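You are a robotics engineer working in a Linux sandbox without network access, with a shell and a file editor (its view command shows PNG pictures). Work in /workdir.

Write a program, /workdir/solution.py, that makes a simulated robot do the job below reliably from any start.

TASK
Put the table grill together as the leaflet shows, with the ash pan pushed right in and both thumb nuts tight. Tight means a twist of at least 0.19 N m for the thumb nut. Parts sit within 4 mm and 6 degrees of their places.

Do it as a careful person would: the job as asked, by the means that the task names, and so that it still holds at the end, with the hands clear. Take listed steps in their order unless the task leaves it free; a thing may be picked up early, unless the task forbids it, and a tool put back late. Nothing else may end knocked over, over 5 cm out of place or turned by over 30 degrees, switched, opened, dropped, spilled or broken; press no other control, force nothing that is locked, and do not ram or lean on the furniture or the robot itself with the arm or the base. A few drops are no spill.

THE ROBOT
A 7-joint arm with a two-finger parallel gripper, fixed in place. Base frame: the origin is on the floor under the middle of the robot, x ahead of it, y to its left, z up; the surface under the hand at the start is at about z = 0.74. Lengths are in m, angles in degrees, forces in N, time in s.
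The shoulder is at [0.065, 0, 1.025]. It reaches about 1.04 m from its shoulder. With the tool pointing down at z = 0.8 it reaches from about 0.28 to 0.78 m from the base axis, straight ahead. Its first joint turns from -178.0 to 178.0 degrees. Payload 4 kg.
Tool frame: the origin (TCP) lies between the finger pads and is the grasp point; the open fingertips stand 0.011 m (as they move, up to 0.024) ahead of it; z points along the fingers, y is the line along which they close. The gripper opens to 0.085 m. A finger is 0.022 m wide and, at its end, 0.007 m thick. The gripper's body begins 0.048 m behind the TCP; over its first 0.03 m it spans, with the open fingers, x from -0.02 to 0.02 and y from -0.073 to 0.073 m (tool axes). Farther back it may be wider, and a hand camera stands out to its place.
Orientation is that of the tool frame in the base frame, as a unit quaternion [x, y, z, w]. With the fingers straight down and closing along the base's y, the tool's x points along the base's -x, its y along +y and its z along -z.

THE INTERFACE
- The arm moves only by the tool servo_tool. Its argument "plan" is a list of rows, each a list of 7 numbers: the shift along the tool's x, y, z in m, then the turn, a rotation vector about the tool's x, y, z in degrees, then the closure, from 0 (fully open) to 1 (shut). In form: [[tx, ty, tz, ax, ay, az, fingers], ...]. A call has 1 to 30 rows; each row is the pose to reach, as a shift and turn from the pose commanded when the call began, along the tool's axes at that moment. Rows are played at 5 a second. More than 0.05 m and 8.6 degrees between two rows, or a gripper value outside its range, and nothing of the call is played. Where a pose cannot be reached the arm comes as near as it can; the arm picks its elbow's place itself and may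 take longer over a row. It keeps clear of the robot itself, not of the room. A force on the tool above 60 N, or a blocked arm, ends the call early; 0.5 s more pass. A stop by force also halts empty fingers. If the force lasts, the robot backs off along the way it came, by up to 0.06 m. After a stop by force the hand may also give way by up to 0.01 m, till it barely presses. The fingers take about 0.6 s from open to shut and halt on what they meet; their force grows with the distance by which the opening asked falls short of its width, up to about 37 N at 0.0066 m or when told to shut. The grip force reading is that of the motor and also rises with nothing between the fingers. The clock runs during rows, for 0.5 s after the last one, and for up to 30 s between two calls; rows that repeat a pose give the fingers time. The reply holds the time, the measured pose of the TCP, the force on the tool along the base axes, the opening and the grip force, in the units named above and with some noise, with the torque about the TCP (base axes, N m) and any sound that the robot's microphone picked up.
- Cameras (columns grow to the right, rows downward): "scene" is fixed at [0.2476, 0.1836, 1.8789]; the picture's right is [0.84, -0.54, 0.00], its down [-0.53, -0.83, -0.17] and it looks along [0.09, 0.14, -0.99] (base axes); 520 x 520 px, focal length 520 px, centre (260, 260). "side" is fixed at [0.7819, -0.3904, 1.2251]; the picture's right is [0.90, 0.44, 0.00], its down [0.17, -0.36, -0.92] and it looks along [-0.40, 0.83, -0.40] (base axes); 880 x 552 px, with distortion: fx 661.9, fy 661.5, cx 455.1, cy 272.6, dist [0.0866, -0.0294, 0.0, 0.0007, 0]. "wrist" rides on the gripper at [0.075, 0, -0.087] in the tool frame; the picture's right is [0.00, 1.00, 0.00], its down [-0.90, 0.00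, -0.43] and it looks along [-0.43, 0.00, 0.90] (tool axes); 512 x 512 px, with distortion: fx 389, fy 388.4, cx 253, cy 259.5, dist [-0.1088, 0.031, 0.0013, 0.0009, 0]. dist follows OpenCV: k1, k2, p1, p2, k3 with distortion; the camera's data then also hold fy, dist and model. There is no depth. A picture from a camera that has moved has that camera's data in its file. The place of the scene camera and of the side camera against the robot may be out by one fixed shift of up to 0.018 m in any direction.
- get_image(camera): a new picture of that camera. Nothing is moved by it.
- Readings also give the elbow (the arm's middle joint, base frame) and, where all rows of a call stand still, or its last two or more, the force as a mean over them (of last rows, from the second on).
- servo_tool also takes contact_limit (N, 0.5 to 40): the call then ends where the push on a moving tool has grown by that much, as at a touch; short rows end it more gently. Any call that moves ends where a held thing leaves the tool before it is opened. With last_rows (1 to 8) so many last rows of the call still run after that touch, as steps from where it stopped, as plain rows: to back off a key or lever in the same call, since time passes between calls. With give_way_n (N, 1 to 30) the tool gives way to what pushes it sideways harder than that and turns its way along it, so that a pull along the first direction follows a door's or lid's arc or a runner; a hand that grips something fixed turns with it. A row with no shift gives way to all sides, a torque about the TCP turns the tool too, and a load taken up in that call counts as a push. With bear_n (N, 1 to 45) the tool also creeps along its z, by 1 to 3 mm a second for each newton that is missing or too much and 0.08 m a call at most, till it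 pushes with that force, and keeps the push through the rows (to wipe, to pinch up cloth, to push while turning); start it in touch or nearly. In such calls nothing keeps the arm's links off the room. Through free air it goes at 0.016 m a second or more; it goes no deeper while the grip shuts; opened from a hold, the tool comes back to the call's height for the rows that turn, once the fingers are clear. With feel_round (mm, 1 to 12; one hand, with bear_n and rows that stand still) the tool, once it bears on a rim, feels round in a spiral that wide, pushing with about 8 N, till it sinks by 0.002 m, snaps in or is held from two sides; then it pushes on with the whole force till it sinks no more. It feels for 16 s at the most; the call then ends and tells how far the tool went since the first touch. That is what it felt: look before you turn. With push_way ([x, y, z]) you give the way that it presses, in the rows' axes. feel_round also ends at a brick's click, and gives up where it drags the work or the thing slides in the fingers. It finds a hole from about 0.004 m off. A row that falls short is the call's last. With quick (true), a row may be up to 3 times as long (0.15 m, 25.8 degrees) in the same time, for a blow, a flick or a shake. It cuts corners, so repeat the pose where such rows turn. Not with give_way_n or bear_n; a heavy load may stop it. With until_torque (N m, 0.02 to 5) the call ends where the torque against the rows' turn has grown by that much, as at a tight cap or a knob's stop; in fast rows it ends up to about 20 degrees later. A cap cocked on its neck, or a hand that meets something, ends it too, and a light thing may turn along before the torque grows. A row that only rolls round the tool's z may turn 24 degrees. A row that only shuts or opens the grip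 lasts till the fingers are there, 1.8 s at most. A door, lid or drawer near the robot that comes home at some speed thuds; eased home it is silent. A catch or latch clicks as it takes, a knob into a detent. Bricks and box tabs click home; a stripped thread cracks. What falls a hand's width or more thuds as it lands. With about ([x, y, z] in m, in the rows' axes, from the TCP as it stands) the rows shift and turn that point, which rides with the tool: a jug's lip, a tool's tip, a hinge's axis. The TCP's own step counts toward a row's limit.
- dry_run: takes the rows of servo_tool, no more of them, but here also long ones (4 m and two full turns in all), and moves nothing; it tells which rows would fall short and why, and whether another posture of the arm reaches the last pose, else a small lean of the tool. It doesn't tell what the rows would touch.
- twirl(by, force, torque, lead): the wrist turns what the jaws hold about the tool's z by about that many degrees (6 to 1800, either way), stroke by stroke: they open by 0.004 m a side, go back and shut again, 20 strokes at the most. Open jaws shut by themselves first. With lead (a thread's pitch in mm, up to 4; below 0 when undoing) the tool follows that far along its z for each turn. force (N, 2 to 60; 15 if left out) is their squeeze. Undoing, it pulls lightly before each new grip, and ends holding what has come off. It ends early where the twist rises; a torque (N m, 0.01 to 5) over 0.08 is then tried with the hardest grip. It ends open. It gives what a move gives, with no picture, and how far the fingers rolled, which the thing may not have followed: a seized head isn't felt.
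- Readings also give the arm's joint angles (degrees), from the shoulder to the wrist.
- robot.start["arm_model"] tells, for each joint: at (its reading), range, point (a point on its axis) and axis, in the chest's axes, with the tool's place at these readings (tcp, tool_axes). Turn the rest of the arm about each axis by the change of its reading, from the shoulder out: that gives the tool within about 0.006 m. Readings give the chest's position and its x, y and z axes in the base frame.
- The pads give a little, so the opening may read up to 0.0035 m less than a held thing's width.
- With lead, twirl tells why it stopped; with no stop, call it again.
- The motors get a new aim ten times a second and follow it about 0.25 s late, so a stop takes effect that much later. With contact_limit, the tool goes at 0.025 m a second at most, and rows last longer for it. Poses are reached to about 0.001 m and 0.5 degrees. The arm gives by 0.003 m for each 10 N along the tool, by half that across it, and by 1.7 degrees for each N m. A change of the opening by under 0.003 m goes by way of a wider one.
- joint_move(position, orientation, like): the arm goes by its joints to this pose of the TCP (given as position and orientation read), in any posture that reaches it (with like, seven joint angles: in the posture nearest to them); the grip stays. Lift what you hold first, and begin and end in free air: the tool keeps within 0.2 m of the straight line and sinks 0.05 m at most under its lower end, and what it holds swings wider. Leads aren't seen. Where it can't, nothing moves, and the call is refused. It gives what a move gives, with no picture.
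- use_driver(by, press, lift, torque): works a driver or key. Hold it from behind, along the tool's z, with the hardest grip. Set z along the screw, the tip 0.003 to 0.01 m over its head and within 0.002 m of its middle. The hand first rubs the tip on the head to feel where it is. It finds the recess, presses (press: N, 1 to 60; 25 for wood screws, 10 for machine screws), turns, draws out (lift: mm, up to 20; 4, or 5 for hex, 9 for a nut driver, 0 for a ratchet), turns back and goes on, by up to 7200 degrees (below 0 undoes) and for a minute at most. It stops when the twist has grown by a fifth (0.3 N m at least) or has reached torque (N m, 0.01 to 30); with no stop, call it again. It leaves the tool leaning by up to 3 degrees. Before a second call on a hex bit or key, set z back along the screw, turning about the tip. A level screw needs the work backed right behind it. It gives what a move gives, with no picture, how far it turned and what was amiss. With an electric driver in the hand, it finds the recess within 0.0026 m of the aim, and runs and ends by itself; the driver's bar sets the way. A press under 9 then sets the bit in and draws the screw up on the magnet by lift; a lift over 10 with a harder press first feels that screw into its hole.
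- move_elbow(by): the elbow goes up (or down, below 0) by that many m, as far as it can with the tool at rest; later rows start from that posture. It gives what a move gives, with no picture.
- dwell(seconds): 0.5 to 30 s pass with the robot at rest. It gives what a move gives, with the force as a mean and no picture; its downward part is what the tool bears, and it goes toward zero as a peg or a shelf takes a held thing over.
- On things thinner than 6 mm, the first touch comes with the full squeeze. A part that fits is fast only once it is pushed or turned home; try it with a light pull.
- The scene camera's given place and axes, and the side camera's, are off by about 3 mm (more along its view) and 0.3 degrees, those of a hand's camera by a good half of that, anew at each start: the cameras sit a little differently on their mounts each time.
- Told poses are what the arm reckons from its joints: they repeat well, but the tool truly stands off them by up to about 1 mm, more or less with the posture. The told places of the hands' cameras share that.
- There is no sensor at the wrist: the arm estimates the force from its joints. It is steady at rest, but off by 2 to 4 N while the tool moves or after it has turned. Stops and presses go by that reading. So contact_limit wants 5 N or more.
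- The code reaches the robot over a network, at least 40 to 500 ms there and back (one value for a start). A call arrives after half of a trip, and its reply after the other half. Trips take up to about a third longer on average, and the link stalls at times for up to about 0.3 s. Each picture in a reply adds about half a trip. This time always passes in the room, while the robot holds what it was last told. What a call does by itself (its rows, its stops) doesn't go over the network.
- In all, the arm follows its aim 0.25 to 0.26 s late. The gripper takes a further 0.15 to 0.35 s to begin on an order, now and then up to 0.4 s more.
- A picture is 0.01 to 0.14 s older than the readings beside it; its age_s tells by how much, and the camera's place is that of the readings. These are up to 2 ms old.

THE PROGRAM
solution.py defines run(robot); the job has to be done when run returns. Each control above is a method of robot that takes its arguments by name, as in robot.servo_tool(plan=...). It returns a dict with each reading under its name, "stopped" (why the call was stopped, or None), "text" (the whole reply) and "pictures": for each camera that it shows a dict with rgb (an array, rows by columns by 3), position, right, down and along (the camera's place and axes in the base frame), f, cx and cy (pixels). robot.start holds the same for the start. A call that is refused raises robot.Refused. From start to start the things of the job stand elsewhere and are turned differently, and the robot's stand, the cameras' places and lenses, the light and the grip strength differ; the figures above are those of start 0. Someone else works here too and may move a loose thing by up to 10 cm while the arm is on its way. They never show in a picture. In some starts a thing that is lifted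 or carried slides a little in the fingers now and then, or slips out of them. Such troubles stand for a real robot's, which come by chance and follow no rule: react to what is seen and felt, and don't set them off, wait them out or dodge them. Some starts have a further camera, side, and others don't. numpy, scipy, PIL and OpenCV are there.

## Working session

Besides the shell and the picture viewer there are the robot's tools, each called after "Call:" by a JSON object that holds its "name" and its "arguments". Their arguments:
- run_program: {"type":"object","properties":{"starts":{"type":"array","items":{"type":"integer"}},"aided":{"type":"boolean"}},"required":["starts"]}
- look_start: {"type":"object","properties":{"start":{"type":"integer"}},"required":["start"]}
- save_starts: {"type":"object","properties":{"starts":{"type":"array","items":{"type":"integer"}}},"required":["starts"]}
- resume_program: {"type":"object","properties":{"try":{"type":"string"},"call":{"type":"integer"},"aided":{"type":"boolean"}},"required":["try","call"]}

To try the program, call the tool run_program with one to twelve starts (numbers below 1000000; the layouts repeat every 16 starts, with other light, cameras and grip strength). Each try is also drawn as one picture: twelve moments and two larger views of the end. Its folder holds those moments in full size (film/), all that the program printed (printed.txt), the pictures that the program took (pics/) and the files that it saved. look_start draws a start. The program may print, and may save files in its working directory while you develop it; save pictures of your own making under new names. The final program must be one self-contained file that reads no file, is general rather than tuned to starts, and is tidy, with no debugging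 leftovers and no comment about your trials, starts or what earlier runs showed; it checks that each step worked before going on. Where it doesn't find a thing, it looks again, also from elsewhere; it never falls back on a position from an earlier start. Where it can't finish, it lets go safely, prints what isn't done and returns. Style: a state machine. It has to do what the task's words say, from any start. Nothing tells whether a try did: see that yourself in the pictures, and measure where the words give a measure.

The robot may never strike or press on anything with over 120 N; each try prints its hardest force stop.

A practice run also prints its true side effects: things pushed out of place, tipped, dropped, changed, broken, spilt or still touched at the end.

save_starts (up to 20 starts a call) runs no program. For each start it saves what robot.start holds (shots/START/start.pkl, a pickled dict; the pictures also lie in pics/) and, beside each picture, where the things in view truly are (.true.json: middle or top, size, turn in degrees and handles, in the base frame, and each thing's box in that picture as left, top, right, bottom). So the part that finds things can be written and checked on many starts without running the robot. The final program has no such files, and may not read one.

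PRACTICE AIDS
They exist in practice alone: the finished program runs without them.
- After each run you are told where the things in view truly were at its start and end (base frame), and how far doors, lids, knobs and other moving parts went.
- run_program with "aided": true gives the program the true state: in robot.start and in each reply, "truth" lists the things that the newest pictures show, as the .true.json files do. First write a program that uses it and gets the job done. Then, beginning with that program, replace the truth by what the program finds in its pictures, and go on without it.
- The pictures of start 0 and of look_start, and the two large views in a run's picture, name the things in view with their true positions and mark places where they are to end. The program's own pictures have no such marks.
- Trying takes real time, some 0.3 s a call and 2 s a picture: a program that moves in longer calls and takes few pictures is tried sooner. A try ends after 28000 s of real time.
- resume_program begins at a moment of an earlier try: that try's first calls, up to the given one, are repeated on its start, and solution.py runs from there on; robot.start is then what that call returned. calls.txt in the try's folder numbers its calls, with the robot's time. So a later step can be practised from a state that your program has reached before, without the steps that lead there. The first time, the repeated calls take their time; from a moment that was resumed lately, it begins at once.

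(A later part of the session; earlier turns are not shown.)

```bash
cd /workdir/runs; for r in 46 32 37; do grep -A1 -E "view" 008_start$r/trace.txt | grep -B1 -E "match.* (grid|shield|grate|brick) .*[0-9]  d" | grep -v "^--" | paste - - | awk '{z=$9+0; print}' | grep -v -E "0\.(813|803|862|85)\] " | sed 's/  */ /g; s/TRUE [a-z]* //; s/mine \[[^]]*\]//; s/ at .*//; s/\[0\.[0-9]*, 0\.[0-9]*\]//; s/[0-9.]* match [0-9]* [a-z]* v \[[0-9]*\]//' | cut -c1-130; done; cat /workdir/dev/logs.py | head -30; ls 008_start35/pics | head -8; cat 008_start35/pics/$(ls 008_start35/pics | grep wrist.json | sed -n 2p) | tr -d ' \n' | cut -c1-500
```

```text
 191.4 view 17 brick [0.214, 0.509, 0.8] -131.0 1  	  q0.67 n84 d [-0.38 0.2 1.16 0.34 0.34 0.07]
 197.7 view 18 brick [0.418, 0.413, 0.879] -131.0 1  	  q0.71 n84 d [ 0.51 0.15 -0.57 0.13 -0.11 0.02]
 234.5 view 21 brick [0.735, 0.182, 0.8] 165.0 1  	  q0.79 n86 d [-0.81 0.07 0.91 0.52 0.66 0.06]
 241.8 view 22 brick [0.305, 0.281, 0.879] -131.0 0  	  q0.70 n82 d [ 0.02 0.19 -0.78 0.16 -0.2 0. ]
 294.8 view 26 grate [0.363, 0.347, 0.868] 49.0 0  	  q0.58 n360 d [-0.21 0.2 0.51 -0.08 0.08 0.2 ]
 772.4 view 52 shield [0.696, 0.402, 0.824] -163.0 0  	  q0.57 n164 d [ 0.12 -0.17 -0.73 -0.19 0.19 -0.01]
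 782.9 view 53 shield [0.328, 0.378, 0.904] 49.0 0  	  q0.82 n164 d [ 0.79 -0.16 0.35 0.05 0.09 0.18]
 828.1 view 56 grid [0.323, 0.634, 0.791] 125.0 0  	  q0.47 n354 d [-0.55 -0.46 -1.03 -0.12 0.36 -0.06]
 840.4 view 57 grid [0.363, 0.346, 0.871] -131.0 1  	  q0.55 n347 d [ 0.63 -0.07 -0.81 -0.3 -0. -0.03]
 851.4 view 58 grid [0.362, 0.346, 0.87] -131.0 1  	  q0.65 n357 d [-0.53 0.48 0.53 -0.02 -0.2 0.12]
 181.5 view 18 brick [0.419, 0.148, 0.8] -72.0 0  	  q0.73 n82 d [-0.38 -0.43 0.59 -0.23 -1.03 0.07]
 187.8 view 19 brick [0.484, 0.407, 0.881] -57.0 1  	  q0.82 n83 d [ 0.44 -0.13 0.41 0.02 1.19 -0.06]
 221.3 view 22 brick [0.015, 0.653, 0.801] 148.0 1  	  q0.59 n83 d [ 0.46 -0.88 0.09 -0.91 0.03 -0.38]
 227.5 view 23 brick [0.387, 0.553, 0.878] 123.0 0  	  q0.78 n83 d [-0.38 0.04 0.78 -0.19 -0.25 0.29]
 267.1 view 27 grate [0.435, 0.479, 0.87] -57.0 1  	  q0.70 n351 d [-0.06 -0. -0.86 0.22 -0.15 0.06]
 849.8 view 59 shield [0.74, 0.433, 0.829] 121.0 16  	  q0.66 n87 d [ 0.73 -0.21 0.36 -1.38 0.21 -0.06]
 860.4 view 60 shield [0.475, 0.506, 0.906] -57.0 2  	  q0.73 n112 d [-0.51 0.23 -0.6 -0.16 -0.11 -0.05]
 869.5 view 61 shield [0.474, 0.505, 0.904] -57.0 2  	  q0.72 n112 d [-0.31 0.14 0.02 0.04 0.01 -0.05]
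 878.4 view 62 shield [0.475, 0.505, 0.904] -57.0 2  	  q0.72 n112 d [-0.05 0.19 -0.25 0. -0.06 0.04]
 884.0 view 63 shield [0.476, 0.504, 0.904] -57.0 1  	  q0.66 n87 d [0.47 0.09 0.48 0.11 0.41 0.58]
 917.5 view 66 grid [0.21, 0.745, 0.791] -36.0 0  	  q0.37 n533 d [ 0.05 -0.09 1.12 0.02 0.39 0.1 ]
 924.6 view 67 grid [0.434, 0.479, 0.872] -57.0 0  	  q0.67 n525 d [ 0.13 -0.26 -1.74 -0.05 -0.51 0.13]
 360.2 view 39 brick [0.36, 0.0, 0.799] 9.0 1  	  q0.70 n83 d [ 0.03 0.71 0.69 0.76 -0.05 0.18]
 371.1 view 40 brick [0.576, 0.196, 0.879] -162.0 1  	  q0.38 n82 d [-0.12 0.3 -0.08 0.02 0.52 0.45]
 406.4 view 43 brick [0.453, 0.618, 0.8] 10.0 1  	  q0.69 n102 d [-0.42 -0.25 -0.07 5.74 -0.09 -0.41]
 416.8 view 44 brick [0.411, 0.145, 0.878] -162.0 1  	  q0.60 n97 d [ 0.11 0.67 0.47 -0.17 0.46 0.51]
 457.1 view 48 grate [0.495, 0.167, 0.864] 18.0 1  	  q0.44 n374 d [ 1.27 -0.37 3.88 0.03 -0.08 -0.13]
 458.8 view 49 grate [0.496, 0.169, 0.868] 18.0 1  	  q0.43 n366 d [-0.35 -0.23 -0.8 -0.34 -0.06 -0.03]
 471.8 view 50 grate [0.497, 0.17, 0.867] 18.0 1  	  q0.55 n373 d [-0.23 0.01 1.3 0.09 0.1 0.18]
1354.5 view 112 shield [0.738, -0.101, 0.824] 105.0 0  	 q0.79 n161 d [ 0.16 0.16 0.85 -0.43 -0.13 -0.24]
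1363.2 view 113 shield [0.477, 0.216, 0.9] 18.0 2  	 q0.78 n135 d [-1.9 -0.18 0.07 0.5 1.02 -0.14]
1367.4 view 114 shield [0.482, 0.214, 0.904] 18.0 1  	 q0.60 n162 d [ 0.53 -0.05 -0.7 -0.2 1.47 0.37]
1408.6 view 117 grid [0.682, 0.412, 0.79] -90.0 0  	 q0.40 n339 d [-0.68 0.29 -0.77 -0.56 -0.01 -0.4 ]
1419.6 view 118 grid [0.496, 0.17, 0.871] 18.0 0  	 q0.62 n337 d [-0.76 -0.45 -0.55 0.01 0.39 0.27]
import pickle,glob
def survey(s):
    f=glob.glob('/workdir/runs/00[56]_start%d/log.pkl'%s)[0]
    return pickle.load(open(f,'rb'))
def truth(s):
    import json
    T={}
    for f in glob.glob('/workdir/shots/%d/pics/*.true.json'%(s%16)):
        j=json.load(open(f)); j=j if isinstance(j,list) else j.get('things',j)
        for t in j: T[(t['name'],tuple(t['centre']) if 'centre' in t else None)]=t
    return list(T.values())
000_scene.json
000_scene.png
000_side.json
000_side.png
000_wrist.json
000_wrist.png
002_wrist.json
002_wrist.png
{"position":[-0.2189,0.4558,1.2363],"right":[-0.4004,0.9103,0.1045],"down":[0.8437,0.3217,0.4298],"along":[0.3577,0.2603,-0.8969],"f":389.0,"cx":253.0,"cy":259.5,"fy":388.4,"dist":[-0.1088,0.031,0.0013,0.0009,0],"model":"radial","age_s":0.119}
```

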